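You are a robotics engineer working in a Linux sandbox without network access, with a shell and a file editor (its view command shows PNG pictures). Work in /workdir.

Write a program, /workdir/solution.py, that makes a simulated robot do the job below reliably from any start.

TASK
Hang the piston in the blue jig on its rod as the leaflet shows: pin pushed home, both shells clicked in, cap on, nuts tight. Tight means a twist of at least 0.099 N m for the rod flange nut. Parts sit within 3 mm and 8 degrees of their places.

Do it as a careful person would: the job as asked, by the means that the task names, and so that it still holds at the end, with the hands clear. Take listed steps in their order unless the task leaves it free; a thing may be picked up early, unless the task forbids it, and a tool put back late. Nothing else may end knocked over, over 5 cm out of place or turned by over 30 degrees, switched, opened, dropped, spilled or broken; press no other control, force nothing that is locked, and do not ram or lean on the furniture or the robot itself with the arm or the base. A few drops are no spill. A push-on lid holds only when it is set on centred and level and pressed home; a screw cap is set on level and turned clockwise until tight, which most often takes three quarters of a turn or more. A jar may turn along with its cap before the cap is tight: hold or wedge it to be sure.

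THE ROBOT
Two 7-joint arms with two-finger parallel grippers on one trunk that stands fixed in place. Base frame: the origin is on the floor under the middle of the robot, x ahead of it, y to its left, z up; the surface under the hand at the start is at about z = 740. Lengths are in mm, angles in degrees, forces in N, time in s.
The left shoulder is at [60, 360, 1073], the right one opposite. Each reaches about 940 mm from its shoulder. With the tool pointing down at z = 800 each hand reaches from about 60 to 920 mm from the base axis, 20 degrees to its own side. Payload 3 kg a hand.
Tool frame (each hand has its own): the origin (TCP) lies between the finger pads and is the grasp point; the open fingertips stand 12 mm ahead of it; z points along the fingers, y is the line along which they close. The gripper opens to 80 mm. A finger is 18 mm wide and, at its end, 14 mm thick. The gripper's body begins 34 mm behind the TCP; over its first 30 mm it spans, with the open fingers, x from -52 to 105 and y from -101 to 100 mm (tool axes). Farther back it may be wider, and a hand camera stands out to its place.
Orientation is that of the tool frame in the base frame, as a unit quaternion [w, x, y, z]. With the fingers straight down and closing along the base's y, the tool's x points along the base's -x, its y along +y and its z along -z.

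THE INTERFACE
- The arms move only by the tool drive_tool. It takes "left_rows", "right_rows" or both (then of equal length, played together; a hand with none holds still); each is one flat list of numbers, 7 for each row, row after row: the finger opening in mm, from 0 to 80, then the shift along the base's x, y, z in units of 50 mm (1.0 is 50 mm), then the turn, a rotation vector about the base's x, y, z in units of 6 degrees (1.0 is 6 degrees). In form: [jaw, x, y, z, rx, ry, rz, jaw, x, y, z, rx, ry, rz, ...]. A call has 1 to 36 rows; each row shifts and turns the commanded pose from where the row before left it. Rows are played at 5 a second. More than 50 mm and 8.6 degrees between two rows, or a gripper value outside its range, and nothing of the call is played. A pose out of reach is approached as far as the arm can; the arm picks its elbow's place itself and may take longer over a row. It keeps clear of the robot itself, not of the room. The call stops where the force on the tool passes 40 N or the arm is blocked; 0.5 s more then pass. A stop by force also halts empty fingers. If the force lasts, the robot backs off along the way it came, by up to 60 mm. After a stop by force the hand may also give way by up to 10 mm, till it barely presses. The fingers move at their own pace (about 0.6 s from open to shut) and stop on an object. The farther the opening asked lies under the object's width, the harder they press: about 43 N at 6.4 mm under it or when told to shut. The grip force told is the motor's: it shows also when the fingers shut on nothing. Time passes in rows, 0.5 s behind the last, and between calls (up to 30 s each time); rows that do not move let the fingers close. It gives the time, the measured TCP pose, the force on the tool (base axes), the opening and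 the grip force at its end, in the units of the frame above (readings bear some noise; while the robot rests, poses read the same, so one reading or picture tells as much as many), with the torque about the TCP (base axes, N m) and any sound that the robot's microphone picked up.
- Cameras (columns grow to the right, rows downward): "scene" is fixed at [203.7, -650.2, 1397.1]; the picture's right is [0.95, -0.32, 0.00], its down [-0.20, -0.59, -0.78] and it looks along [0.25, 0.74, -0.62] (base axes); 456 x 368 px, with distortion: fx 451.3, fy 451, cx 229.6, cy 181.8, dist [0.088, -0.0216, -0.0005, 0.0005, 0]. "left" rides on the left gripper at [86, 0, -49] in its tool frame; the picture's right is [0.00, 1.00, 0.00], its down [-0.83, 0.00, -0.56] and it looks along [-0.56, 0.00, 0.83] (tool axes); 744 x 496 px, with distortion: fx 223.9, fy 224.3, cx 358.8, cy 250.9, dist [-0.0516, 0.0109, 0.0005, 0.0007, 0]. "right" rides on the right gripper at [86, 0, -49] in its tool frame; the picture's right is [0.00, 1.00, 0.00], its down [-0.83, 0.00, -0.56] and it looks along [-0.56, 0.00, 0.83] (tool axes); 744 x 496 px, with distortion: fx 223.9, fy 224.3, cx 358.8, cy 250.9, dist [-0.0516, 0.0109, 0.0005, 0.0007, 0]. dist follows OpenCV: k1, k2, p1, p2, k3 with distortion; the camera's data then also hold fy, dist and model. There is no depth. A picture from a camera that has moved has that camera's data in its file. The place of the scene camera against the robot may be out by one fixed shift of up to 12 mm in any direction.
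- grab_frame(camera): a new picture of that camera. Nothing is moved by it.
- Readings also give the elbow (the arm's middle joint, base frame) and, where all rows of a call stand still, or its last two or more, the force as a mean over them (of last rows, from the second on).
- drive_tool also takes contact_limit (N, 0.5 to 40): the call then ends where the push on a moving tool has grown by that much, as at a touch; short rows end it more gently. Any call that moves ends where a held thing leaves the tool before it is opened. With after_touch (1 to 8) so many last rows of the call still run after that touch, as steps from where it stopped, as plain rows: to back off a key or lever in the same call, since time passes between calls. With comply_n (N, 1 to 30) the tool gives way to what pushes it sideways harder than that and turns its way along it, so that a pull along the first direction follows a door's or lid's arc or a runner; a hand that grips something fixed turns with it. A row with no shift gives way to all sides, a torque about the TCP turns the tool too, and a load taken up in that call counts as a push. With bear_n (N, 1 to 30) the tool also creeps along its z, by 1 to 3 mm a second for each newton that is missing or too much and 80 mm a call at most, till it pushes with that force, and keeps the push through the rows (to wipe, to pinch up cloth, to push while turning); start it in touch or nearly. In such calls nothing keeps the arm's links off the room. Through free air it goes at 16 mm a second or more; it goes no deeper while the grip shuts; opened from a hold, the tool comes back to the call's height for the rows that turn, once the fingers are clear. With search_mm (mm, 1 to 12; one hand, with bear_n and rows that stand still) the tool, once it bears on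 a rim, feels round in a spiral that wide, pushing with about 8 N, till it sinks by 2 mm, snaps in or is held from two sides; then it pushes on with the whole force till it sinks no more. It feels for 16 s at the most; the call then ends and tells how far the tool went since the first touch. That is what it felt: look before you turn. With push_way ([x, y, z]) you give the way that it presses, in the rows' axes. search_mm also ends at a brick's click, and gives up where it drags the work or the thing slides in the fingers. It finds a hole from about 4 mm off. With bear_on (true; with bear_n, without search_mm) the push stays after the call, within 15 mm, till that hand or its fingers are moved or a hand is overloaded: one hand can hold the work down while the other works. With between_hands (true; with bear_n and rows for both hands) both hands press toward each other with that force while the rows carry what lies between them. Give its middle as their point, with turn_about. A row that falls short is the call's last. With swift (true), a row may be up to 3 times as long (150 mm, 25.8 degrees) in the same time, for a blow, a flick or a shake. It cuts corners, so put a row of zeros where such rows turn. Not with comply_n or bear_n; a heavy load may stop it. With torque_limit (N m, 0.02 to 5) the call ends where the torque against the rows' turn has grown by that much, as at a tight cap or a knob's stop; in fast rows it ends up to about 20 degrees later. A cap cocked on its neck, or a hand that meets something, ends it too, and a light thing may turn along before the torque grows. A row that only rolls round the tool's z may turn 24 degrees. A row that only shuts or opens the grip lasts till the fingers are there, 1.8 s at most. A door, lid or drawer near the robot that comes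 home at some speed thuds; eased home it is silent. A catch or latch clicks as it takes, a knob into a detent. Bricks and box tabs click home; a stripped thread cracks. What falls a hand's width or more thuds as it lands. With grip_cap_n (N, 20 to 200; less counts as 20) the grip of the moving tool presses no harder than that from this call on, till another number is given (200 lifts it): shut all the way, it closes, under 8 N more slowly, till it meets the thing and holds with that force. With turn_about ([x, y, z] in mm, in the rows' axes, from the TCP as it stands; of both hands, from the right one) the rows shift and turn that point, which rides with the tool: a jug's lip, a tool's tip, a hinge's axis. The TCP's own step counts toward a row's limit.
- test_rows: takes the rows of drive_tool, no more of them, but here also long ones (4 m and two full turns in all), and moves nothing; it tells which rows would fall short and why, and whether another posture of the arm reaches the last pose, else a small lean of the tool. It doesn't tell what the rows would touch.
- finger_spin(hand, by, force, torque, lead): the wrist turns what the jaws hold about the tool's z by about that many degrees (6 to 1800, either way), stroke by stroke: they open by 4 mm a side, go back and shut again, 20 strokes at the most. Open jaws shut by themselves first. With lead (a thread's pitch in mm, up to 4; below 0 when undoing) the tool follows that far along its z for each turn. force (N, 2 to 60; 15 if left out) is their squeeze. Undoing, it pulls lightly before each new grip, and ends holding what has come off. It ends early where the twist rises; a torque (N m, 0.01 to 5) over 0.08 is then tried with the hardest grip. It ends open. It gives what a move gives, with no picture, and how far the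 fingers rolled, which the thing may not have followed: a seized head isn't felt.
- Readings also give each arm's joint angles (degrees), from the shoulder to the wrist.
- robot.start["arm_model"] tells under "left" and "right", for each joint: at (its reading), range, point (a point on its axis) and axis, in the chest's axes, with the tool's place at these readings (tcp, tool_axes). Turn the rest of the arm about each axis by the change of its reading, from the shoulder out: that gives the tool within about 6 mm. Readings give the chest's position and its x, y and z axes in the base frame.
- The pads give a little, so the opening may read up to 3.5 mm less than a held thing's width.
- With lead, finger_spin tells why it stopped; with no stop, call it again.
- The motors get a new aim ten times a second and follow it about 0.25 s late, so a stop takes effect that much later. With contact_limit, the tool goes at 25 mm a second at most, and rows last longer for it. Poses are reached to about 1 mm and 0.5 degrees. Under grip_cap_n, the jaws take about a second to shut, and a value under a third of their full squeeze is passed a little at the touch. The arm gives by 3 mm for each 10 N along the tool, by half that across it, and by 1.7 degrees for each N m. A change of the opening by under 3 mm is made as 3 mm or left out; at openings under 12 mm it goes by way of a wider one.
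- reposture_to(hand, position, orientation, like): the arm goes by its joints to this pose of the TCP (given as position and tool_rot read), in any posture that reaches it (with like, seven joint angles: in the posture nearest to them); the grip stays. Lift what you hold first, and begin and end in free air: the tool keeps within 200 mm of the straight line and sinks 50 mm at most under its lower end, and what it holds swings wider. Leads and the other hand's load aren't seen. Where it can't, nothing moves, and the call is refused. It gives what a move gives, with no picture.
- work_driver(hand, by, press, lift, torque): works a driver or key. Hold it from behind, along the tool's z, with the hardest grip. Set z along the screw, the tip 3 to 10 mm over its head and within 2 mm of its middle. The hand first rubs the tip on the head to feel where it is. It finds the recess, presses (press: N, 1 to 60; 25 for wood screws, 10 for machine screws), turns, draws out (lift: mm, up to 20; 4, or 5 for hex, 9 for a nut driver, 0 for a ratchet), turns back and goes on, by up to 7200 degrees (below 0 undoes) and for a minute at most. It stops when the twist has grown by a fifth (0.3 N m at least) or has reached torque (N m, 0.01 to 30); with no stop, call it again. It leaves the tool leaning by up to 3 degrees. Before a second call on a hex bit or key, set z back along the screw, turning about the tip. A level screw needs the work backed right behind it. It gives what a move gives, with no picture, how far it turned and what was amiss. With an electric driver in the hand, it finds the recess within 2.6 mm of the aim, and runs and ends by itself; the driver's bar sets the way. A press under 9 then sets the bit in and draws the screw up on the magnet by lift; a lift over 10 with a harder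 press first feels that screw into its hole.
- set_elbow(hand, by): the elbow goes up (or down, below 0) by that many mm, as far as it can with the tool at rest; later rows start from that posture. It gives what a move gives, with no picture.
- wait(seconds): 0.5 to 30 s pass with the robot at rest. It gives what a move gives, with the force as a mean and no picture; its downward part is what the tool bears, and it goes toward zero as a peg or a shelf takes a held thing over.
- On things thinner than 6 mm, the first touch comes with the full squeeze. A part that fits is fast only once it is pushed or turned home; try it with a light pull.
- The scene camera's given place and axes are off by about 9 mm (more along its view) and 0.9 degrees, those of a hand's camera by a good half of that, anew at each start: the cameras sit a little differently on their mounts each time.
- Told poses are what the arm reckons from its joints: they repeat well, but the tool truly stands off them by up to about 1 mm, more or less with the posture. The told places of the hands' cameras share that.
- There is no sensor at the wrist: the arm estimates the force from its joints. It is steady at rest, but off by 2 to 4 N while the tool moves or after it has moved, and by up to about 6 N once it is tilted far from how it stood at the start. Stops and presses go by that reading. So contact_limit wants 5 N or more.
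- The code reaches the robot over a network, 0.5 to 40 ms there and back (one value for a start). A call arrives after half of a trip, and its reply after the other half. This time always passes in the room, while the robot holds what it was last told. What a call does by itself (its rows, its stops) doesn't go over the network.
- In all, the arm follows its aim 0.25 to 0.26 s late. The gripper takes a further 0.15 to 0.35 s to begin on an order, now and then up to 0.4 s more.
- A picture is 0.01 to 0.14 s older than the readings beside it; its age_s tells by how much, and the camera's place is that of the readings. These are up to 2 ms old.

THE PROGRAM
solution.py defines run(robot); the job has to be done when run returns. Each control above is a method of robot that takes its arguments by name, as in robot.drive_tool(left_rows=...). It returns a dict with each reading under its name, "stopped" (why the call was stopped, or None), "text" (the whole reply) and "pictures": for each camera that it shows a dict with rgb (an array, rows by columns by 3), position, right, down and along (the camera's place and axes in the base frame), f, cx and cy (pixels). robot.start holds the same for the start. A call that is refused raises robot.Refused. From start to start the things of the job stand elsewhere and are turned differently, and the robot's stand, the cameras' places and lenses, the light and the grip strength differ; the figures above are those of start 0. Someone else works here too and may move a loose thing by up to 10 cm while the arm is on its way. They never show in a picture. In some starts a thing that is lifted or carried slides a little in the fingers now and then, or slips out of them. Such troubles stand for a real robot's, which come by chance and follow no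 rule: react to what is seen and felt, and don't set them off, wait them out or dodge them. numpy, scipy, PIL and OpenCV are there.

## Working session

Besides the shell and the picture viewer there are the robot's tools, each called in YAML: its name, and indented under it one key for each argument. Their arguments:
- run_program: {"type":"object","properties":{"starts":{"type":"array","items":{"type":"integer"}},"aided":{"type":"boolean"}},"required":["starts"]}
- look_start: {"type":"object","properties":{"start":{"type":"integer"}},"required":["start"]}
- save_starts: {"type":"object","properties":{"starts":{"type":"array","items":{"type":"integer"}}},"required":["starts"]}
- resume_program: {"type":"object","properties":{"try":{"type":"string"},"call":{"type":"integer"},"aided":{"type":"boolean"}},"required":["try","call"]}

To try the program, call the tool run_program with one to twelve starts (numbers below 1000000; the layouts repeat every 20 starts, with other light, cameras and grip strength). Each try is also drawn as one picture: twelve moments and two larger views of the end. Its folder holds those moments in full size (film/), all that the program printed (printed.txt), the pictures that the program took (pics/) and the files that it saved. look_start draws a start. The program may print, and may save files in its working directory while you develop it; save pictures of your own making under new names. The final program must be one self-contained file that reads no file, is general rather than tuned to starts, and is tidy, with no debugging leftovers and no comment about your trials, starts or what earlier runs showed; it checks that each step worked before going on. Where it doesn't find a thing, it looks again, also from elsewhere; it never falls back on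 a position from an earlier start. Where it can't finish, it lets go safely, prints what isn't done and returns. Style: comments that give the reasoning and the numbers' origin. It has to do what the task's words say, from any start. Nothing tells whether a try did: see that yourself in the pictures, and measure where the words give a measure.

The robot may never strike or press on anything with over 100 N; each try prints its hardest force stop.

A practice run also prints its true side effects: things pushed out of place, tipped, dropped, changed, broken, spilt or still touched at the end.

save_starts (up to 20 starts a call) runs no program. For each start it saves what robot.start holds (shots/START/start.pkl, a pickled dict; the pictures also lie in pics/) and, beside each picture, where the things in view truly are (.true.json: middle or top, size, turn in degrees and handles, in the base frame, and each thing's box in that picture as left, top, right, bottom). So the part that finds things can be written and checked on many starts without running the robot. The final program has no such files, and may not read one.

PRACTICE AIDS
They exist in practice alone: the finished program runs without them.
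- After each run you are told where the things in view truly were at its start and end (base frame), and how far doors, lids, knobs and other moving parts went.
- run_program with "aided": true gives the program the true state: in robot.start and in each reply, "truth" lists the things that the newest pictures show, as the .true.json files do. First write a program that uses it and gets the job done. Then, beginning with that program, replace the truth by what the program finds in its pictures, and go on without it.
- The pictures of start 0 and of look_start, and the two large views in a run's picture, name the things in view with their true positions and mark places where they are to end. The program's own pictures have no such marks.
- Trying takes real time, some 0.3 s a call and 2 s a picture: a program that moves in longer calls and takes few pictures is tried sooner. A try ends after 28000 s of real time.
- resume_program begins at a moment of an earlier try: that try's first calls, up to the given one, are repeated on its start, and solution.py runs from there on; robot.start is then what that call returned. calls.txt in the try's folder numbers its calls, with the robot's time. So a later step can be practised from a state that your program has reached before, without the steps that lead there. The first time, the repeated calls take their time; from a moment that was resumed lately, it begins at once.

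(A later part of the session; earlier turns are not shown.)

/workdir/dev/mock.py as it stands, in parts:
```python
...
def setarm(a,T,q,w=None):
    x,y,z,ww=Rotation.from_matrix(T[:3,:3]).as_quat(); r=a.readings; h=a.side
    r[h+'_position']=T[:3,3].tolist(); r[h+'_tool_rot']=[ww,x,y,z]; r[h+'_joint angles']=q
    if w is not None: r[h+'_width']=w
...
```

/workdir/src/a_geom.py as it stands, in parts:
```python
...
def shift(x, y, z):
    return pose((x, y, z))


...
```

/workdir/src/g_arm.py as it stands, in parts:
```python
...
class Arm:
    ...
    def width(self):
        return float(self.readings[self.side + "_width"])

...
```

```bash
cd /workdir && cat src/i_job.py
```

```text
# ---------------------------------------------------------------------------------------------
# The job
# ---------------------------------------------------------------------------------------------

TRIES = 12          # for each step
PITCH = 1.25        # of the studs' M8 thread
THREAD = 7.0        # a nut slips over the stud's end till it is this far over the cap
TORQUE = 0.125      # N m: a quarter over the 0.099 asked for, as the wrist's reading is rough
BIG_END = shift(0, 0, ROD_LENGTH)
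HOLLOW = 11.2       # this deep in a shell, the corners of shut fingertips are 4 mm over it
# The holes take a miss of about 0.6 mm. They are felt for on a golden spiral, out to 3.2 mm.
SPIRAL = np.vstack([arc(0.5 * np.sqrt(k), 137.5 * k, 0, 1) for k in range(1, 42)])


class Seat:
    """A part's place: its pose T in the frame of a host, and the way out of it from there.

    Along that way the part meets a rim at `rim` if it is off centre; it is fed in down to
    `stop`, and is in from `enough`. From the rim it is tried again at the shifts `tries`. It goes
    in turned by one of `turns`. Once it is let go it lies in one of the poses `lies` (from its
    place), most likely the first. In a seat that `hides` it, it is hard to see but can be felt.
    """

    def __init__(self, host, T, rim, stop, enough, way=(0, 0, 1), tries=SPIRAL,
                 turns=(np.eye(4),), lies=(np.eye(4),), hides=False):
        self.host, self.T, self.rim, self.stop, self.enough = host, T, rim, stop, enough
        self.own_way, self.free = np.array(way, float), rim + 12
        self.turns, self.lies, self.hides = np.array(turns), lies, hides
        across = np.eye(3)[self.own_way == 0]
        self.tries = np.vstack([(0, 0), *tries]) @ across

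    @property
    def way(self):
        return (self.host.T @ self.T)[:3, :3] @ self.own_way

    def at(self, distance):
        return pose(self.way * distance) @ self.host.T @ self.T

    def landings(self, part):
        return [Body(part.solid, self.at(0) @ T, SEATED, self.at(0)) for T in self.lies]

    def holds(self, part):
        if part.body is None or part.body.held:
            return False
        off = inv(self.at(0)) @ part.body.T
        out = off[:3, 3] @ self.own_way
        upright = np.max(part.kind.twins[:, :3, :3] @ self.own_way @ off[:3, :3].T @ self.own_way)
        return norm(off[:3, 3] - out * self.own_way) < 4 and out < self.enough + 2 and upright > 0.6


class Job:
    def __init__(self, robot):
        self.rod, self.cap = Part("rod", ROD_KIND), Part("cap", CAP_KIND)
        self.pin = Part("pin", PIN_KIND)
        self.copper = Part("copper shell", SHELL_KIND, copper=True)
        self.silver = Part("silver shell", SHELL_KIND, copper=False)
        self.nuts = [Part("first nut", NUT_KIND), Part("second nut", NUT_KIND)]
        # Large parts are looked for first, since their edges would mislead the search for small.
        self.scene = Scene([self.rod, self.cap, self.pin, self.copper, self.silver, *self.nuts])
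        self.hands = Hands(robot, self.scene)
        self.rolled = dict.fromkeys(self.nuts, 0.0)     # how far each nut has been turned
        self.steps = [
            ("find the jig and the parts", self.look_over),
            ("stand the rod in the piston", self.fit_rod),
            ("push the pin home", self.fit_pin),
            ("click the copper shell into the rod", self.fit_copper),
            ("click the silver shell into the cap", self.fit_silver),
            ("put the cap on", self.fit_cap),
            ("tighten the first nut", lambda: self.fit_nut(self.nuts[0], -STUD_Y)),
            ("turn the piston square again", self.square_up),
            ("tighten the second nut", lambda: self.fit_nut(self.nuts[1], STUD_Y)),
            ("turn the piston square again", self.square_up),
            ("take the hands clear", self.stand_back),
        ]

    def run(self):
        for k, (_, step) in enumerate(self.steps):
            if not self.attempt(step):
                self.attempt(self.stand_back)
                print("Not done:", "; ".join(name for name, _ in self.steps[k:-1]) or "hands clear")
                return
        print("Done: pin home, both shells clicked in, cap on, both nuts tight.")

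    def attempt(self, step):
        self.hands.failed.clear()
        self.hands.sounds.clear()
        for tried in range(TRIES):
            try:
                if tried:
                    self.hands.recover()
                step()
                return True
            except Setback as setback:
                print(f"Setback: {setback}")
        return False

    # ----- what all parts have in common -----

    def route_to(self, part, seat):
        """What it costs to reach the seat with each grip and arm, and so from each way of lying."""
        kind, finals, lowest = part.kind, {}, max(seat.stop, 0)
        i = np.flatnonzero(kind.final)
        tools = np.vstack(seat.at(lowest) @ seat.turns[:, None] @ kind.grips[i])
        width = np.tile(kind.width[i], len(seat.turns))
        efforts = self.hands.efforts(self.hands.arms, self.scene.room(part.body), tools, width,
                                     width + LET_GO, seat.way * (seat.free - lowest))
        for arm, (effort, _) in efforts.items():
            costs = np.full(len(kind.grips), np.inf)
            costs[i] = effort.reshape(-1, len(i)).min(0)
            finals[arm] = kind.any_twin(costs)
        to_go, after = kind.route(np.min(list(finals.values()), 0))
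        if not np.isfinite(to_go).any():
            self.hands.failed.clear()
            raise Setback(f"there is no room to fit the {part.name}")
        return Route(to_go, finals, after, lambda T: False)

    def sight(self, host, views):
        """Fit the host anew, from the posture in which the hand will work on it."""
        loose = host is self.cap.body
        found = refit(host, views, self.scene.bodies(host), NUDGES[:3] * loose)
        if found.score > DOUBTFUL:
            host.T = found.T
        elif loose:
            self.cap.lose()
            raise Setback("the cap is not where it was left")

    def bring(self, part, seat):
        """Bring the part into its seat. Returns the arm that holds it (None if it lay there)."""
        hands = self.hands
        part.seat = seat
        if seat.holds(part):
            return None
        arm = hands.fetch(part, self.route_to(part, seat), lambda: seat.holds(part))
        if arm is None:
            return None
        turns, lowest = np.vstack(seat.turns[:, None] @ part.kind.twins), max(seat.stop, 0)
        option = hands.choose(f"fit the {part.name}", self.scene.room(),
                              seat.at(lowest) @ turns @ arm.grip, {arm: 0}, arm.width,
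                              arm.width + LET_GO, seat.way * (seat.free - lowest))

        def tool_at(distance):
            return seat.at(distance) @ turns[option.index] @ inv(part.body.T)

        def is_in():
            return (arm.tool[:3, 3] - tool_at(0)[:3, 3]) @ seat.way < seat.enough

        views = hands.inspect(arm, tool_at(seat.free), option.posture, seat.at(seat.rim)[:3, 3])
        hands.check_grip(arm, views)
        self.sight(seat.host, views)
        arm.way_out = tool_at(seat.free)
        arm.glide(arm.way_out)
        for aside in seat.tries @ seat.at(0)[:3, :3].T:
            arm.creep(pose(aside) @ tool_at(seat.rim + 3))
            # The arm stops 0.25 s late: slowly over the rim, lest the part turn in the fingers.
            if not arm.creep(pose(aside) @ tool_at(max(seat.rim - 5, seat.stop)), 6, step=1):
                arm.creep(pose(aside) @ tool_at(seat.stop), step=2.5)
            if is_in():
                return arm
        raise Setback(f"the {part.name} would not go in")

    def place(self, part, seat):
        """Bring the part into its seat and leave it there."""
        arm = self.bring(part, seat)
        if arm:
            self.hands.let_go(arm, seat.landings(part)[0])
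        return arm

    def bear_on(self, purpose, host, tools, opening, way, without=None):
        """Bring an empty hand, seeing the host on the way, to `way` off one of these tool poses.

        The poses are in the host's frame. Returns the arm and its pose, in the base frame.
        """
        option = self.hands.choose(purpose, self.scene.room(without), host.T @ np.array(tools),
                                   dict.fromkeys(self.hands.arms, 0), opening, opening, way)
        arm = option.arm
        arm.set_jaw(opening)
        self.sight(host, self.hands.inspect(arm, pose(way) @ option.tool, option.posture,
                                            option.tool[:3, 3]))
        goal = host.T @ tools[option.index]
        arm.way_out = pose(way) @ goal
        arm.glide(arm.way_out)
        return arm, goal

    # ----- the steps -----

    def look_over(self):
        scene, hands = self.scene, self.hands
        for arm in hands.arms:
            arm.glide(raised(arm.aim, scene.floor + 70))
            arm.set_jaw(80)
            arm.mount.T = mount_from_pads(arm.look())
        for arm, y in zip(hands.arms * 2, (80, -80, 280, -280)):
            hands.travel(arm, with_camera_at((520, y, 1170), 0, 20))
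            if scene.find_jig(arm.look()):
                views = hands.survey()
                if scene.calibrate(views):
                    scene.take_stock(views)
                    return
        raise Setback("the jig was not found")

    def fit_rod(self):
        # The small end comes to stand on the piston's floor, its bore 0.5 mm under the piston's.
        piston = self.scene.fixed["piston"]
        arm = self.place(self.rod, Seat(piston, shift(0, 0, -0.5), rim=29, stop=-4, enough=2.5,
                                        tries=[(0.6 * k * s, 0) for k in range(1, 8)
                                               for s in (1, -1)]))
        rod = Body(ROD, piston.T, (1, 1, 0.3, 0.3, 0.3, 2), piston.T, BIG_END[:3, 3])
        if arm:
            rod = refit(rod, [arm.look()], self.scene.bodies(self.rod.body))
            if rod.score < DOUBTFUL:
                self.rod.lose()
                raise Setback("the rod does not stand in the piston")
        self.scene.loose.remove(self.rod)
        self.scene.fixed["rod"] = rod

    def fit_pin(self):
        # The fingers can carry the pin to 21 mm from home, where it is well into the small end.
        piston = self.scene.fixed["piston"]
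        seat = Seat(piston, np.eye(4), rim=58, stop=21, enough=25, way=(-1, 0, 0),
                    lies=[shift(-out, 0, 0) for out in (21, 28, 35, 42)])
        self.place(self.pin, seat)
        # Home is 2 mm inside the boss. The edge of one finger's tip fits into the bore.
        opening, short = 28, 5
        tools = [shift(-PIN_LENGTH / 2 - short, 0, 0) @ ry(lean) @ TIP_EDGE
                 @ shift(0, side * (opening / 2 + 6.5), 0)
                 for lean in (153, 148) for side in (1, -1)]
        arm, goal = self.bear_on("push the pin", piston, tools, opening, seat.way * 35,
                                 self.pin.body)
        for force in (12, 25):
            arm.creep(pose(-seat.way * (short + 6)) @ goal, force, step=2)
            left = (arm.tool[:3, 3] - goal[:3, 3]) @ seat.way + short
            if left < 1.5:
                break
        arm.withdraw()
        if left > 2.5:
            raise Setback("the pin sticks")
        self.scene.loose.remove(self.pin)

    def press_tools(self, T):
        """Shut fingertips in a shell's hollow: upright, or tilted to pass under the studs."""
        tools = [DOWN @ shift(0, 0, -12.2)] + [
            shift(2, 0, 0) @ ry(-130) @ TIP_EDGE @ rz(camera) for camera in (0, 180)]
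        return np.array([T @ shift(0, 0, -HOLLOW) @ rz(side) @ tool
                         for side in (0, 180) for tool in tools])

    def shell_seat(self, host, T, rim):
        lies = [shift(x, 0, 1) @ rx(roll) for x in (0, 4, -4) for roll in (0, 20, -20, 40, -40)]
        return Seat(host, T, rim, stop=-2, enough=3.5, tries=circle(1.5, n=4),
                    turns=[rx(SHELL_ROLL), rx(-SHELL_ROLL)], lies=lies, hides=True)

    def clicked(self):
        return any("snap" in sound for sound in self.hands.sounds)

    def press(self, shell, seat):
        arm, goal = self.bear_on(f"press the {shell.name}", seat.host, self.press_tools(seat.T),
                                 0, UP, shell.body)
        # A shell that lies rolled in its seat cannot click. So the fingertips, spread to cover
        # both its ends, first press these down flush with the joint face.
        arm.set_jaw(19)
        for force in (10, 18):
            arm.creep(shift(0, 0, HOLLOW - 1) @ goal, force, step=2.5)
        arm.glide(shift(0, 0, HOLLOW + 4) @ goal)
        arm.set_jaw(0)
        for force in (12, 22, 30, 38):
            if not self.clicked():
                arm.creep(shift(0, 0, -22) @ goal, force, step=2)
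        arm.withdraw()

    def line_up(self, shell, seat):
        """Shut the pads on the faces of the bore, which pushes back a shell that stands out."""
        tools = [seat.T @ twin @ grip.T for twin in HALF_TURN
                 for grip in grips((0, 17, 0), "x", [180, 210, 225, 240], 3, 22)]
        arm, goal = self.bear_on(f"line the {shell.name} up", seat.host, tools, 46, UP, shell.body)
        if not arm.creep(goal):
            arm.set_jaw(0)
            arm.set_jaw(34)
        arm.withdraw()

    def click_in(self, shell, seat):
        if not self.clicked():
            self.place(shell, seat)
        for move in (self.press, self.line_up, self.press):
            if not self.clicked():
                move(shell, seat)
        if not self.clicked():
            shell.lose()
            raise Setback(f"the {shell.name} did not click")
        self.scene.loose.remove(shell)

    def fit_copper(self):
        rod = self.scene.fixed["rod"]
        self.click_in(self.copper, self.shell_seat(rod, BIG_END, rim=STUD_LENGTH + 10))
        rod.solid = rod.solid.joined(SHELL, BIG_END[:3, 3])

    def fit_silver(self):
        cap, hands = self.cap, self.hands

        def ready(T):
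            """The cap lies bore up on the bench, with room to lay the shell in and to press it."""
            if T[2, 2] > -0.995 or T[2, 3] > self.scene.floor + CAP_HEIGHT + 2:
                return False
            room = self.scene.room(cap.body, self.silver.body)
            laying = np.array([T @ rx(180) @ twin @ rx(SHELL_ROLL) @ grip for twin in HALF_TURN
                               for grip in SHELL_KIND.grips[:4:2]])
            options = [hands.easiest(room, tools, dict.fromkeys(hands.arms, 0), 0, 30)
                       for tools in (laying, self.press_tools(T @ rx(180)))]
            return all(option and option.cost < 4.5 for option in options)

        to_go, after = CAP_KIND.route(np.inf, home=BORE_UP)
        never = dict.fromkeys(hands.arms, np.full(len(after), np.inf))
        hands.fetch(cap, Route(to_go, never, after, ready), lambda: ready(cap.body.T))
        self.click_in(self.silver, self.shell_seat(cap.body, rx(180), rim=SADDLE))
        cap.solid = cap.body.solid = CAP.joined(shell_solid(-1))

    def fit_cap(self):
        rod = self.scene.fixed["rod"]
        self.place(self.cap, Seat(rod, BIG_END, rim=STUD_LENGTH, stop=-4, enough=2.5))
        self.scene.loose.remove(self.cap)
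        rod.solid = rod.solid.joined(self.cap.solid, BIG_END[:3, 3])

    def fit_nut(self, nut, y):
        rod = self.scene.fixed["rod"]
        T = BIG_END @ shift(0, y, CAP_HEIGHT)
        seat = Seat(rod, T, rim=STUD_LENGTH - CAP_HEIGHT, stop=3, enough=8.8,
                    lies=[shift(0, 0, z) for z in (THREAD, THREAD / 2, 0)], hides=True)
        tools = T @ NUT_KIND.grips[NUT_KIND.final]

        def height():
            """The tool's height over its last place: 1 mm more, to keep the tips off the cap."""
            return shift(0, 0, max(THREAD - self.rolled[nut] * PITCH / 360, 1))

        arm = self.bring(nut, seat)
        if arm:
            self.rolled[nut], nut.body, arm.part = 0.0, seat.landings(nut)[0], None
        else:
            arm, goal = self.bear_on("turn the nut", rod, height() @ tools, 24, UP / 2, nut.body)
            arm.creep(goal)
        # The tool does not follow the thread well by itself, so it is set lower between turns.
        for _ in range(8):
            stopped = arm.call("finger_spin", hand=arm.side, by=600, torque=TORQUE, lead=PITCH)
            self.rolled[nut] += arm.readings.pop("fingers rolled", 0)
            arm.aim, arm.jaw = arm.tool, arm.width
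            gone = arm.width < 18       # the jaws end 8 mm wider than what they held
            if stopped or gone:
                break
            arm.creep(shift(0, 0, (rod.T @ height() @ tools[0] - arm.aim)[2, 3]) @ arm.aim)
        arm.set_jaw(24)
        arm.way_out = pose(UP) @ arm.aim
        arm.withdraw()
        if gone or not stopped:
            nut.lose()
        # A twist that rises before four fifths of the thread are run down is not the seat's.
        if gone or "torque asked for" not in stopped or self.rolled[nut] < 0.8 * THREAD / PITCH * 360:
            raise Setback(f"the {nut.name} is not tight ({stopped[:80]})")
        self.scene.loose.remove(nut)
        rod.solid = rod.solid.joined(NUT, T[:3, 3])

    def square_up(self):
        """Tightening turns the work till the rod meets the posts. Flat pads turn it back."""
        rod, jig = self.scene.fixed["rod"], self.scene.fixed["jig"]
        tools = [BIG_END @ shift(0, 0, CAP_HEIGHT + 3) @ rz(side) @ DOWN for side in (90, -90)]
        arm, goal = self.bear_on("turn the piston back", rod, tools, 40, UP)
        back = rz(-turn_of(inv(jig.T) @ rod.T)[2])
        goal = pose(goal[:3, 3], back @ goal)
        if arm.creep(goal):
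            raise Setback("the fingers met the cap")
        arm.set_jaw(0)
        arm.set_jaw(40)
        arm.withdraw()
        rod.T = rod.T @ back

    def stand_back(self):
        self.hands.recover()
        for arm in self.hands.arms:
            self.hands.park(arm)


def run(robot):
    Job(robot).run()
```

```bash
cd /workdir && cat dev/mock.py dev/m2.sh dev/mk.sh dev/wrap.py dev/l.py
```

```text
# mock.py STARTS [seed] [slip prob]: planning only, perfect vision, kinematic robot
import sys,os
src=open('/workdir/dev/common.py').read(); exec(src)
import io,contextlib,traceback
st0=pickle.load(open('/workdir/shots/0/start.pkl','rb'))
rng=np.random.default_rng(int(sys.argv[2]) if len(sys.argv)>2 else 0); SLIP=float(sys.argv[3]) if len(sys.argv)>3 else 0
V=int(os.environ.get('V',0)); L=[]; S={}
def log(*a):
    L.append(' '.join(str(x) for x in a))
    if V: print(L[-1],file=sys.stderr)
def tl(T): return '%s t%.0f y%.0f'%(T[:3,3].round().astype(int).tolist(),angle(T[:3,2],(0,0,-1)),np.degrees(np.arctan2(-T[1,0],-T[0,0])))
class Rob:
    Refused=KeyError
    def __init__(s): s.start=dict(st0)
def setarm(a,T,q,w=None):
    x,y,z,ww=Rotation.from_matrix(T[:3,:3]).as_quat(); r=a.readings; h=a.side
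    r[h+'_position']=T[:3,3].tolist(); r[h+'_tool_rot']=[ww,x,y,z]; r[h+'_joint angles']=q
    if w is not None: r[h+'_width']=w
def call(a,control,**k):
    S['calls']+=1; T=a.tool; q=a.joints; stop=''
    if control=='reposture_to':
        w,*v=k['orientation']; T=pose(k['position'],Rotation.from_quat([*v,w]).as_matrix()); q,ok=a.chain.inverse(T[None],np.array([k['like']]),20,ease=False); q=q[0]
        if not ok[0]: log('REPOSTURE unreachable',tl(T)); return 'refused'
        setarm(a,T,q)
    elif control=='finger_spin':
        setarm(a,shift(0,0,-3)@T,q,20); return 'the torque asked for'
    else:
        rows=np.reshape(k[a.side+'_rows'],(-1,7)); d=rows[:,1:4].sum(0)*50; w=rows[:,4:].sum(0)*6
        G=pose(T[:3,3]+d,turn(w)@T[:3,:3])
        if norm(d)+norm(w)>0:
            for P in between(T,G,40,10):
                q,ok=a.chain.inverse(P[None],q[None],10); q=q[0]
            if not ok[0]: log('SHORT',a.side,tl(G),q.round()); G=a.chain.forward(q[None])[0][0]
            S['worst']=max(S['worst'],a.chain.strain(q[None])[0][0])
        jaw=rows[0,0]; setarm(a,G,q,max(jaw,S['grip']) if jaw==0 else jaw)
        if jaw>0 and S.get('shut'): S['grip']=0
        S['shut']=jaw==0
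        if S.get('touch') and 'contact_limit' in k and abs(d[2]+8)<.1: stop='as much as was asked'; setarm(a,shift(0,0,5)@G,q)
        if k.get('contact_limit',0)>20: a.sounds.append('snap')
        if a.part and 'contact_limit' not in k and d[2]>30 and rng.random()<SLIP:
            part,a.part,a.aim=a.part,None,a.tool; part.lose(a.tool); setarm(a,G,q,0); S['grip']=0; raise Setback('slip '+part.name)
    return stop
Arm.call=call
Arm.look=lambda a:None
_pick=Hands.pick
def pick(h,p,o):
    S['grip']=p.kind.width[o.index]; S['shut']=0; S['picks'].append(p.name[0]+o.arm.side[0]+'*'*int(o.opened>p.kind.width[o.index]+p.kind.slack+1)); log('PICK',p.name,o.arm.side,'grip',o.index//len(p.kind.twins),'cost %.1f'%o.cost,tl(o.tool)); _pick(h,p,o)
Hands.pick=pick
_drag=Hands.drag
def drag(h,p,r):
    S['drag']=p.body.T; m=p.middle; S['picks'].append('DRAG'); S['touch']=1
    try: _drag(h,p,r)
    finally: S['touch']=0
    log('WHY dragged',p.name,(p.last-m).round(),h.chosen.arm.side,tl(h.chosen.tool),'%.1f'%h.chosen.cost)
Hands.drag=drag
_ch=Hands.choose
def choose(h,p,*a): o=_ch(h,p,*a); log('CHOSE',p,o.arm.side,o.index,'cost %.1f'%o.cost,tl(o.tool),o.posture.round()); return o
Hands.choose=choose
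_bg=Hands.best_grip
def bg(h,p,T,r,*a):
    o=_bg(h,p,T,r,*a)
    if V and T is p.body.T:
        log(' best',p.name,(p.middle-h.scene.beside_jig(0,0)).round(),o and '%s %d %.1f %s'%(o.arm.side,o.index,o.cost,tl(o.tool)))
    if not o and T is p.body.T and not S.get('why'):
        S['why']=1
        k=p.kind; tools=T@k.grips; room=h.scene.room(p.body); op=k.width+k.slack; hh=hand_height(tools,op)-740
        i=np.flatnonzero((hh>=.8)&np.isfinite(np.minimum(r.after,np.min(list(r.finals.values()),0))))
        cl=room.for_hand(tools[i],k.width[i],op[i]); log('WHY',p.name,(p.middle-h.scene.beside_jig(0,0)).round(),'yaw',turn_of(T).round(),len(i))
        names={id(b):n for n,b in h.scene.fixed.items()}; names.update({id(q.body):q.name for q in h.scene.loose})
        for j in i[np.argsort(-cl)[:0]]:
            t=tools[j][None]; back=t@shift(0,0,-STAND_OFF)
            def who(P,sw=0):
                c=[(Room(740,[b]).for_hand(P,k.width[j],op[j],sw).min(),names[id(b)][:7]) for b in h.scene.bodies(p.body)]; return '%.1f %s'%min(c)
            up=lambda e:np.vstack([shift(0,0,z)@e for z in (0,30,60,100,150)])
            qs=[a.chain.reach(t) for a in h.arms]
            log('WHY  g%d'%(j//len(k.twins)),tl(t[0]),'| at',who(t),'| swept',who(t,45),'| up',who(up(pose(UP/2)@t)),'| backup',who(up(back)),'| strain',[float(round(q[1][0],1)) for q in qs],'balls',[round(room.for_balls(*a.chain.balls(q[0]))[0]) for a,q in zip(h.arms,qs)])
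    return o
Hands.best_grip=bg
_hop=Hands.hop
def hop(h,a,g,q):
    r=_hop(h,a,g,q)
    if not r: log('HOPFAIL',a.side,tl(a.aim),a.joints.round(),'->',tl(g),None if q is None else q.round())
    return r
Hands.hop=hop
Hands.check_grip=lambda *a:None
def refit(b,*a): b.score=.6; return b
def dropped(sc,part,at):
    for k in range(200):
        rest=part.kind.rests[rng.integers(len(part.kind.rests))]
        T=shift(*(np.r_[at[:2]+rng.normal(0,8+k,2),740]))@rz(rng.uniform(0,360))@rest.T
        P=apply(T,part.solid.skin); r=sc.room()
        inside=any(p.contains(apply(inv(b.T),P)[:,:2]).any() for b in sc.fixed.values() for p in b.solid.prisms if p.floor)
        if not inside and r.tree.query(P)[0].min()>4: return part.lying(T,rest.prior)
def locate(sc,part,views,centre,half):
    if part.body is None and S.get('drag') is not None: T=S.pop('drag'); part.body=part.lying(pose(part.last-apply(T,part.solid.middle))@T,FLAT)
    if part.body is None: part.body=dropped(sc,part,part.last); log('lies',part.name,part.middle.round(),part.body.T[2,:3].round(1))
    return True
Scene.locate=locate
LAY=json.load(open('/workdir/dev/layouts.json'))
def look_over(j):
    sc=j.scene; t=LAY[str(S['start']%20)]; P=shift(*t['piston'],740); sc.floor=740.
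    sc.fixed={'jig':Body(JIG,P),'piston':Body(PISTON,P@shift(0,0,43)),'neighbour':Body(NEIGHBOUR,P),'tray':Body(TRAY,P@shift(30,-430,0)),
      'leaflet':Body(LEAFLET,shift(*t['leaflet'][:2],740)@rz(t['leaflet'][2])@shift(-98,0,0)),'board':Body(BOARD,shift(*t['board'][:2],740)@rz(t['board'][2]))}
    for p in sc.loose:
        if p.kind is PIN_KIND: T=sc.fixed['board'].T@PIN_ON_BOARD
        else:
            x,y,a=t[p.name]
            for k in range(60):
                T=shift(x,y,740+8*(k>30 and p.kind is SHELL_KIND))@rz((a+rng.normal(0,8)) if p.kind is ROD_KIND else rng.uniform(0,360))@p.kind.rests[0].T
                if sc.room().tree.query(apply(T,p.solid.skin))[0].min()>4: break
        p.body=p.lying(T,FLAT)
    for a in j.hands.arms: a.glide(raised(a.aim,1080))
    j.hands.travel(j.hands.arms[0],with_camera_at((520,80,1170),0,20)); j.hands.survey()
Job.look_over=look_over
for s in eval(sys.argv[1]):
    rng=np.random.default_rng([s,int(sys.argv[2]) if len(sys.argv)>2 else 0]); L.clear(); S.update(why=0,start=s,calls=0,grip=0,picks=[],worst=0); t0=time.time(); out=io.StringIO()
    try:
        with contextlib.redirect_stdout(sys.stderr if V else out): j=Job(Rob()); TRIES=3+10*bool(SLIP); j.run()
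    except Exception: out.write(traceback.format_exc()[-600:])
    msgs=[l for l in out.getvalue().splitlines() if 'slip' not in l]; cnt={m:msgs.count(m) for m in msgs}
    print(s,'calls',S['calls'],'%.0fs'%(time.time()-t0),' '.join(S['picks']),'worst %.1f'%S['worst'],'|',' | '.join('%dx %s'%(c,m[:70]) for m,c in cnt.items() if not m.startswith('Done')),flush=True)
    for l in [l for l in L if l.startswith(('HOPFAIL','SHORT','REPOST'))][:3]+[l for l in L if l.startswith('WHY')]: print('     ',l)
#!/bin/bash
# m2.sh LISTA LISTB [seed] [slip]
cd /workdir; export OMP_NUM_THREADS=1
python3 dev/mock.py "$1" ${3:-1} ${4:-0} > /tmp/m0.txt 2>&1 &
python3 dev/mock.py "$2" ${3:-1} ${4:-0} > /tmp/m1.txt 2>&1; wait
cat /tmp/m0.txt /tmp/m1.txt | sed 's/Setback: //g; s/there is //g; s/| 1x Not done.*/FAILED/' | cut -c1-${W:-200}
#!/bin/bash
# mk.sh [python lines to append]   -> dev build;  mk.sh final -> clean build
cd /workdir
if [ "$1" = final ]; then cat src/*.py > solution.py; else cat src/*.py dev/wrap.py > solution.py; printf "$1\n" >> solution.py; fi
python3 -c "import py_compile; py_compile.compile('solution.py',doraise=True)" && python3 -m pyflakes solution.py 2>/dev/null | head


# ======== dev logging (not part of the final program) ========
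import pickle, time, functools, traceback
np.set_printoptions(suppress=True, precision=1, linewidth=200)
_LOG = open('log.txt', 'w'); _S = {'call': 0, 'truth': {}, 'depth': 0, 'n': 0, 't': 0}
def log(*a): print(' ' * _S['depth'] + ' '.join(str(x) for x in a), file=_LOG, flush=True)
def _p(T): return '%s' % T[:3, 3].round(1).tolist()
def _tilt(T): return 'tilt %.0f yaw %.0f' % (angle(T[:3, 2], (0, 0, -1)), np.degrees(np.arctan2(-T[1, 0], -T[0, 0])))
_NAMES = {'rod': 'connecting rod', 'cap': 'rod cap', 'pin': 'wrist pin', 'copper shell': 'copper bearing shell', 'silver shell': 'silver bearing shell', 'first nut': 'nut', 'second nut': 'nut', 'piston': 'piston'}
def _true(name, p):
    c = [t for t in _S['truth'] if t['name'].endswith(_NAMES[name])]
    if not c: return ''
    t = min(c, key=lambda t: norm(np.array(t['centre']) - p))
    return 'TRUE-est %s tilt %s yaw %s' % ((np.array(t['centre']) - p).round(1).tolist(), t['tilt'], t['yaw'])
def _mid(b): return (b.solid.skin.min(0) + b.solid.skin.max(0)) / 2
def _wrap(cls, name, after=None, before=None):
    f = getattr(cls, name)
    @functools.wraps(f)
    def g(*a, **k):
        if before: log(before(*a, **k))
        _S['depth'] += bool(before); t = time.process_time()
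        try: r = f(*a, **k)
        finally: _S['depth'] -= bool(before)
        if after:
            x = after(r, *a, **k); dt = time.process_time() - t
            if x: log(x, '(cpu %.0fs)' % dt if dt > 2 else '')
        return r
    setattr(cls, name, g)
_call = Arm.call
def _call2(self, control, **k):
    _S['call'] += 1; err = ''
    try: err = x = _call(self, control, **k); err = x * x.startswith('refused'); return x
    except Setback as e: err = 'SETBACK ' + str(e); raise
    finally:
        r = self.readings; h = self.side
        opt = {a: b for a, b in k.items() if not a.endswith('_rows') and a not in ('hand', 'position', 'orientation', 'like', 'push_way')}
        extra = {a: (r[a] if a == 'fingers rolled' else r.pop(a)) for a in list(r) if not a.startswith(('left', 'right', 'chest', 'text', 'pictures', 'stopped', 'truth', 'time', 'stops so', 'arm_model'))}
        log('#%d t%.0f %s %s%s' % (_S['call'], r['time'], h[0], control[:5], opt or ''), _p(self.tool), 'w', self.width, 'F', r[h + '_wrist_force'], 'J', self.joints.round().astype(int).tolist(),
            ('like %s' % np.round(k['like']).astype(int).tolist()) if 'like' in k and np.abs(self.joints - k['like']).max() > 5 else '', (r['stopped'] or '')[:(50 if 'as much as' in (r['stopped'] or '') else 300)], extra or '', err)
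Arm.call = _call2
class _Robot:
    def __init__(s, r): s.r = r; s.start = r.start; s.Refused = r.Refused
    def __getattr__(s, n): return getattr(s.r, n)
    def grab_frame(s, **k):
        x = s.r.grab_frame(**k); _S['call'] += 1; _S['truth'] = x.get('truth', []); _S['pic'] = x['pictures'][k['camera']]; return x
_look = Arm.look
def _look2(self):
    v = _look(self); _S['n'] += 1; v.n = _S['n']
    cv2.imwrite('v%03d.jpg' % v.n, _S['pic']['rgb'][:, :, ::-1], [1, 98, cv2.IMWRITE_JPEG_SAMPLING_FACTOR, cv2.IMWRITE_JPEG_SAMPLING_FACTOR_444])
    pickle.dump(dict(pic={k: x for k, x in _S['pic'].items() if k != 'rgb'}, tool=v.tool, opening=v.opening, mount=self.mount.T, side=self.side, truth=_S['truth']), open('v%03d.pkl' % v.n, 'wb'))
    log('view', v.n); return v
Arm.look = _look2
def _dump(tag, views, bodies, scene):
    names = {id(b): n for n, b in scene.fixed.items()}; names.update({id(p.body): p.name for p in scene.loose})
    def pack(b): return (names.get(id(b), '?'), b.T, b.held, [(p.axis, p.lo, p.hi, p.loops, p.drawn, p.floor) for p in b.solid.prisms], b.solid.lines, b.prior, b.frame, b.pivot)
    pickle.dump(dict(views=[v.n for v in views], bodies=[pack(b) for b in bodies if b], others=[pack(b) for b in scene.bodies(*bodies)]), open('s%03d_%s.pkl' % (views[-1].n, tag.replace(' ', '_')), 'wb'))
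def _located(r, self, part, views, centre, half):
    _dump('loc_' + part.name, views, [part.body], self)
    if not r: return 'locate %s half %s: NONE %s' % (part.name, half, _true(part.name, np.array(centre)))
    b = part.body; m = apply(b.T, _mid(b))
    return 'locate %s half %s: %s up %s score %.2f %s %s' % (part.name, half, m.round(1).tolist(), b.T[2, :3].round(2).tolist(), b.score, 'LEAN' * bool(b.prior[2] == 5), _true(part.name, m))
_wrap(Scene, 'locate', _located)
_wrap(Scene, 'calibrate', lambda r, s, v: 'calibrate %s jig %s piston %s %.2f %.2f mounts %s' % (r, _p(s.fixed['jig'].T), _p(s.fixed['piston'].T), s.fixed['jig'].score, s.fixed['piston'].score, [x.mount.offset() for x in (v[0], v[-1])]))
_wrap(Scene, 'find_fixtures', lambda r, s, v: 'fixtures %s' % [(n, _p(b.T), round(b.score, 2)) for n, b in s.fixed.items() if n in ('leaflet', 'tray', 'board')])
_refit = refit
def refit(body, views, screens, nudges=(), masks=None):
    b = _refit(body, views, screens, nudges, masks)
    if masks: return b
    if b.held and len(nudges): log('slid? %.2f' % b.score, (apply(b.T, b.pivot) - apply(body.T, body.pivot)).round(1).tolist(), turn_of(b.T @ inv(body.T))[1].round()); return b
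    d = inv(body.T) @ b.T
    T = b.placed(views[-1]); nm = {id(PISTON): 'piston', id(ROD): 'rod', id(CAP): 'cap', id(PIN): 'pin', id(NUT): 'first nut'}.get(id(b.solid), 'rod' if len(b.solid.prisms) > 7 else 'cap' if len(b.solid.prisms) == 2 else 'copper shell')
    mid = {'rod': (0, 0, 68.5), 'piston': (0, 0, -4)}.get(nm, _mid(b)); m = apply(T, mid)
    if nm == 'copper shell': nm = min(('copper shell', 'silver shell'), key=lambda n: min([norm(np.array(t['centre']) - m) for t in _S['truth'] if t['name'].endswith(_NAMES[n])] + [999]))
    log('refit', nm, 'held' * b.held, 'score %.2f' % b.score, 'moved', (apply(b.T, b.pivot) - apply(body.T, body.pivot)).round(1).tolist(), turn_of(b.T @ inv(body.T)).round(1).tolist(), 'at', m.round(1).tolist(), _true(nm, m))
    _dump('refit_' + nm + '_held' * b.held, views, [b, body], _S['scene']); return b
for _n in ('survey', 'look_around', 'recover'): _wrap(Hands, _n, before=lambda *a, n=_n: n.upper())
_wrap(Hands, 'pick', before=lambda s, p, o: 'PICK %s %s grip %d open %.0f cost %.1f %s %s' % (p.name, o.arm.side, o.index // len(p.kind.twins), o.opened, o.cost, _p(o.tool), _tilt(o.tool)))
_wrap(Hands, 'approach', before=lambda s, p, r: 'APPROACH %s to_go %s' % (p.name, r.to_go))
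_wrap(Hands, 'drag', before=lambda s, p, r: 'DRAG %s' % p.name)
_wrap(Hands, 'put_down', before=lambda s, a: 'PUT DOWN %s' % a.part.name)
_wrap(Hands, 'plan_drop', lambda r, *a: 'drop cost %.1f at %s tool %s up %s' % (r[0].cost, _p(r[1]), _tilt(r[0].tool), r[2].T[2, :3].round(2).tolist()))
_wrap(Hands, 'choose', lambda r, s, p, *a: 'CHOSE to %s: %s #%d cost %.1f %s %s' % (p, r.arm.side, r.index, r.cost, _p(r.tool), _tilt(r.tool)))
_wrap(Hands, 'hop', lambda r, s, a, g, q: None if r else 'HOP FAILED to %s %s' % (_p(g), _tilt(g)))
for _n in ('look_over', 'fit_rod', 'fit_pin', 'fit_copper', 'fit_silver', 'fit_cap', 'fit_nut', 'square_up', 'stand_back', 'line_up'): _wrap(Job, _n, before=lambda *a, n=_n: '=== ' + n)
_print = print
def print(*a, **k):
    _print(*a, **k)
    if 'file' not in k: log('PRINT', *a)
def run(robot):
    job = Job(_Robot(robot)); _S['scene'] = job.scene; t = time.process_time()
    if STEPS: job.steps = job.steps[:STEPS] + job.steps[-1:]
    try: job.run()
    except Exception: print(traceback.format_exc()[-700:])
    print('calls %d views %d time %.0f cpu %.0f' % (_S['call'], _S['n'], job.hands.arms[0].readings['time'], time.process_time() - t))
STEPS = 0
# l.py RUN FROM [TO] [nth]: compact log; env J=1 joints, A=1 all moves
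import sys,re,glob,os
L=open(sorted(glob.glob(f'/workdir/runs/{sys.argv[1]}*/log.txt'))[0]).read().splitlines()
a=sys.argv[2] if len(sys.argv)>2 else ''; b=sys.argv[3] if len(sys.argv)>3 else ''
i=[k for k,l in enumerate(L) if re.search(a,l)][int(sys.argv[4]) if len(sys.argv)>4 else 0]
j=next((k for k in range(i+1,len(L)) if b and re.search(b,L[k])),len(L)-1)
out=[]
for l in L[i:j+1]:
    if re.match(r' *view \d+$',l): continue
    l=l.replace(', ',',').rstrip()
    if not os.environ.get('J'): l=re.sub(r' J \[[^]]*\]','',l); l=re.sub(r' like \[[^]]*\]','',l)
    l=re.sub(r'stopped in row (\d+) \((left|right) hand\): the force on the t?o?o?( |$)',r'T\1 ',l)
    l=re.sub(r"\{'contact_limit': ([0-9.]+)\}",lambda m:'<%g>'%float(m[1]),l)
    l=l.replace('(the readings are from after the stop); the commanded pose is now the measured one','').replace('TRUE-est','err').replace('score ','sc').replace('.0,',',').replace('.0]',']').replace('-0,','0,').replace('-0]','0]')
    l=re.sub(r' F \[[^]]*\]( +T\d+ *| *| J .*)$',r'\1',l).rstrip(); l=re.sub(r' \(cpu \d+s\)','',l); l=re.sub(r' t\d+ ',' ',l)
    if not os.environ.get('A') and re.match(r' *#\d+ . (repos|drive) \[[^]]*\] w [0-9.]+( J \[[^]]*\])?$',l) and not (out and 'PICK' in out[-2 if len(out)>1 else -1] and '<8>' in out[-1]): continue
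    out.append(re.sub(r'(?<=\S)  +',' ',l)[:int(os.environ.get('W',200))])
k=0
while k<len(out):
    n=k
    while n<len(out) and re.search(r'drive<[68]>',out[n]): n+=1
    if n-k>7: print(*out[k:k+2],'   ... %d more'%(n-k-5),*out[n-3:n],sep='\n'); k=n
    else: print(out[k]); k+=1
```

```bash
cd /workdir && python3 - <<'E'
s=open('dev/mock.py').read()
s=s.replace("setarm(a,shift(0,0,-3)@T,q,20); return 'the torque asked for'","setarm(a,shift(0,0,-3)@T,q,20); a.readings['fingers rolled']=2100; return 'the torque asked for'")
s=s.replace("p.kind.width[o.index]+p.kind.slack+1","p.kind.width[o.index]+p.kind.slack[o.index]+1")
open('dev/mock.py','w').write(s)
E
time dev/m2.sh "[1,2,5,14,3]" "[4,8,0,7,9]" 1
```

```text
1 calls 327 21s rl* pr cl cl sl sl cl cl fl sr worst 1.3 | 
2 calls 382 24s rr rr pl cl cr sl sr cr* cl fl sl worst 2.3 | 
      HOPFAIL left [369, 70, 790] t27 y-0 [ 74.  28.  -8. 149.  71. -22.  -4.] -> [273, 35, 802] t48 y-131 [ 46.  24.  25. 137. -56.  67. -14.]
5 calls 364 32s rr pr pr cr* cr sr sl cl cl fl fl sl* sl worst 2.5 | 1x the left arm fell short
      HOPFAIL left [634, 266, 841] t42 y-170 [ -19.   55.   34.   78.  -12.   94. -154.] -> [555, 286, 818] t90 y105 [  80.   75.  -51.  150. -159.  101.   57.]
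      SHORT left [555, 286, 818] t90 y68 [  79.   74.  -50.  150. -159.  101.   56.]
      SHORT left [555, 286, 818] t90 y112 [  79.   74.  -50.  150. -159.  101.   56.]
14 calls 399 35s rr pl cl cl cl cl sl* sr sr cr cr fr DRAG sr worst 1.7 | 
      SHORT left [400, 2, 791] t31 y8 [ 56.  30.   2. 147.  35. -28.  26.]
      SHORT left [400, 2, 791] t31 y8 [ 56.  30.   2. 147.  35. -28.  25.]
      SHORT left [400, 2, 791] t31 y8 [ 55.  31.   3. 147.  36. -28.  25.]
      WHY second nut [  0. -73.   6.] yaw [ -0.  -0. -95.] 48
      WHY dragged second nut [ 23. -55.   0.] right [546, -83, 767] t35 y-100 1.9
3 calls 336 24s rr pl cr cr sr sl cl cl fr fr sr* worst 1.5 | 
      HOPFAIL right [593, -50, 863] t58 y180 [  16.   79.   23.   27.    5.  127. -147.] -> [300, -660, 990] t0 y-0 None
4 calls 363 24s rl pr cr cr cr sr sr cr cl fr sl worst 1.1 | 1x no clear way for the right arm
      HOPFAIL right [750, 19, 954] t0 y90 [ 26.  56.   5.  50.  -4.  75. -60.] -> [744, 0, 953] t50 y-140 [  28.   48.  -15.   74. -107.  -26.  -77.]
      HOPFAIL right [420, -200, 1080] t0 y-0 [ 10. -28.  13. 145.   7.  63.  18.] -> [744, 0, 953] t50 y-140 [  28.   48.  -15.   74. -107.  -26.  -77.]
      SHORT right [654, -167, 792] t48 y22 [ 19.  81.  -0.  27.  -3. 119.  -4.]
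8 calls 365 36s rr pr cr cr cl sl sl sl cl cl DRAG fl* sl worst 1.6 | 
      WHY first nut [89. 40.  6.] yaw [  0.   0. 156.] 48
      WHY dragged first nut [-23.  55.   0.] left [707, 75, 766] t18 y-140 1.0
0 calls 374 27s rr pr pr cr cr cr cr sr sr sr cr cr fl sl worst 1.4 | 
      HOPFAIL right [464, -245, 802] t20 y-120 [ -32.   27.   48.  138.  -47.   50. -185.] -> [408, -23, 800] t36 y50 [ 98.  32. -51. 140. -64.  10.  73.]
7 calls 365 29s rr pr pr cr cr cr cl* sl* sl cl cl fl sl worst 1.5 | 
9 calls 366 24s rr* rl pr cr cr cr sl* sl cr cr fr sr worst 1.8 | 
real	2m21.479s
user	4m30.592s
sys	0m4.695s
```

```bash
cd /workdir && dev/mk.sh "TRIES=6" && tail -3 solution.py
```

```text
    print('calls %d views %d time %.0f cpu %.0f' % (_S['call'], _S['n'], job.hands.arms[0].readings['time'], time.process_time() - t))
STEPS = 0
TRIES=6
```

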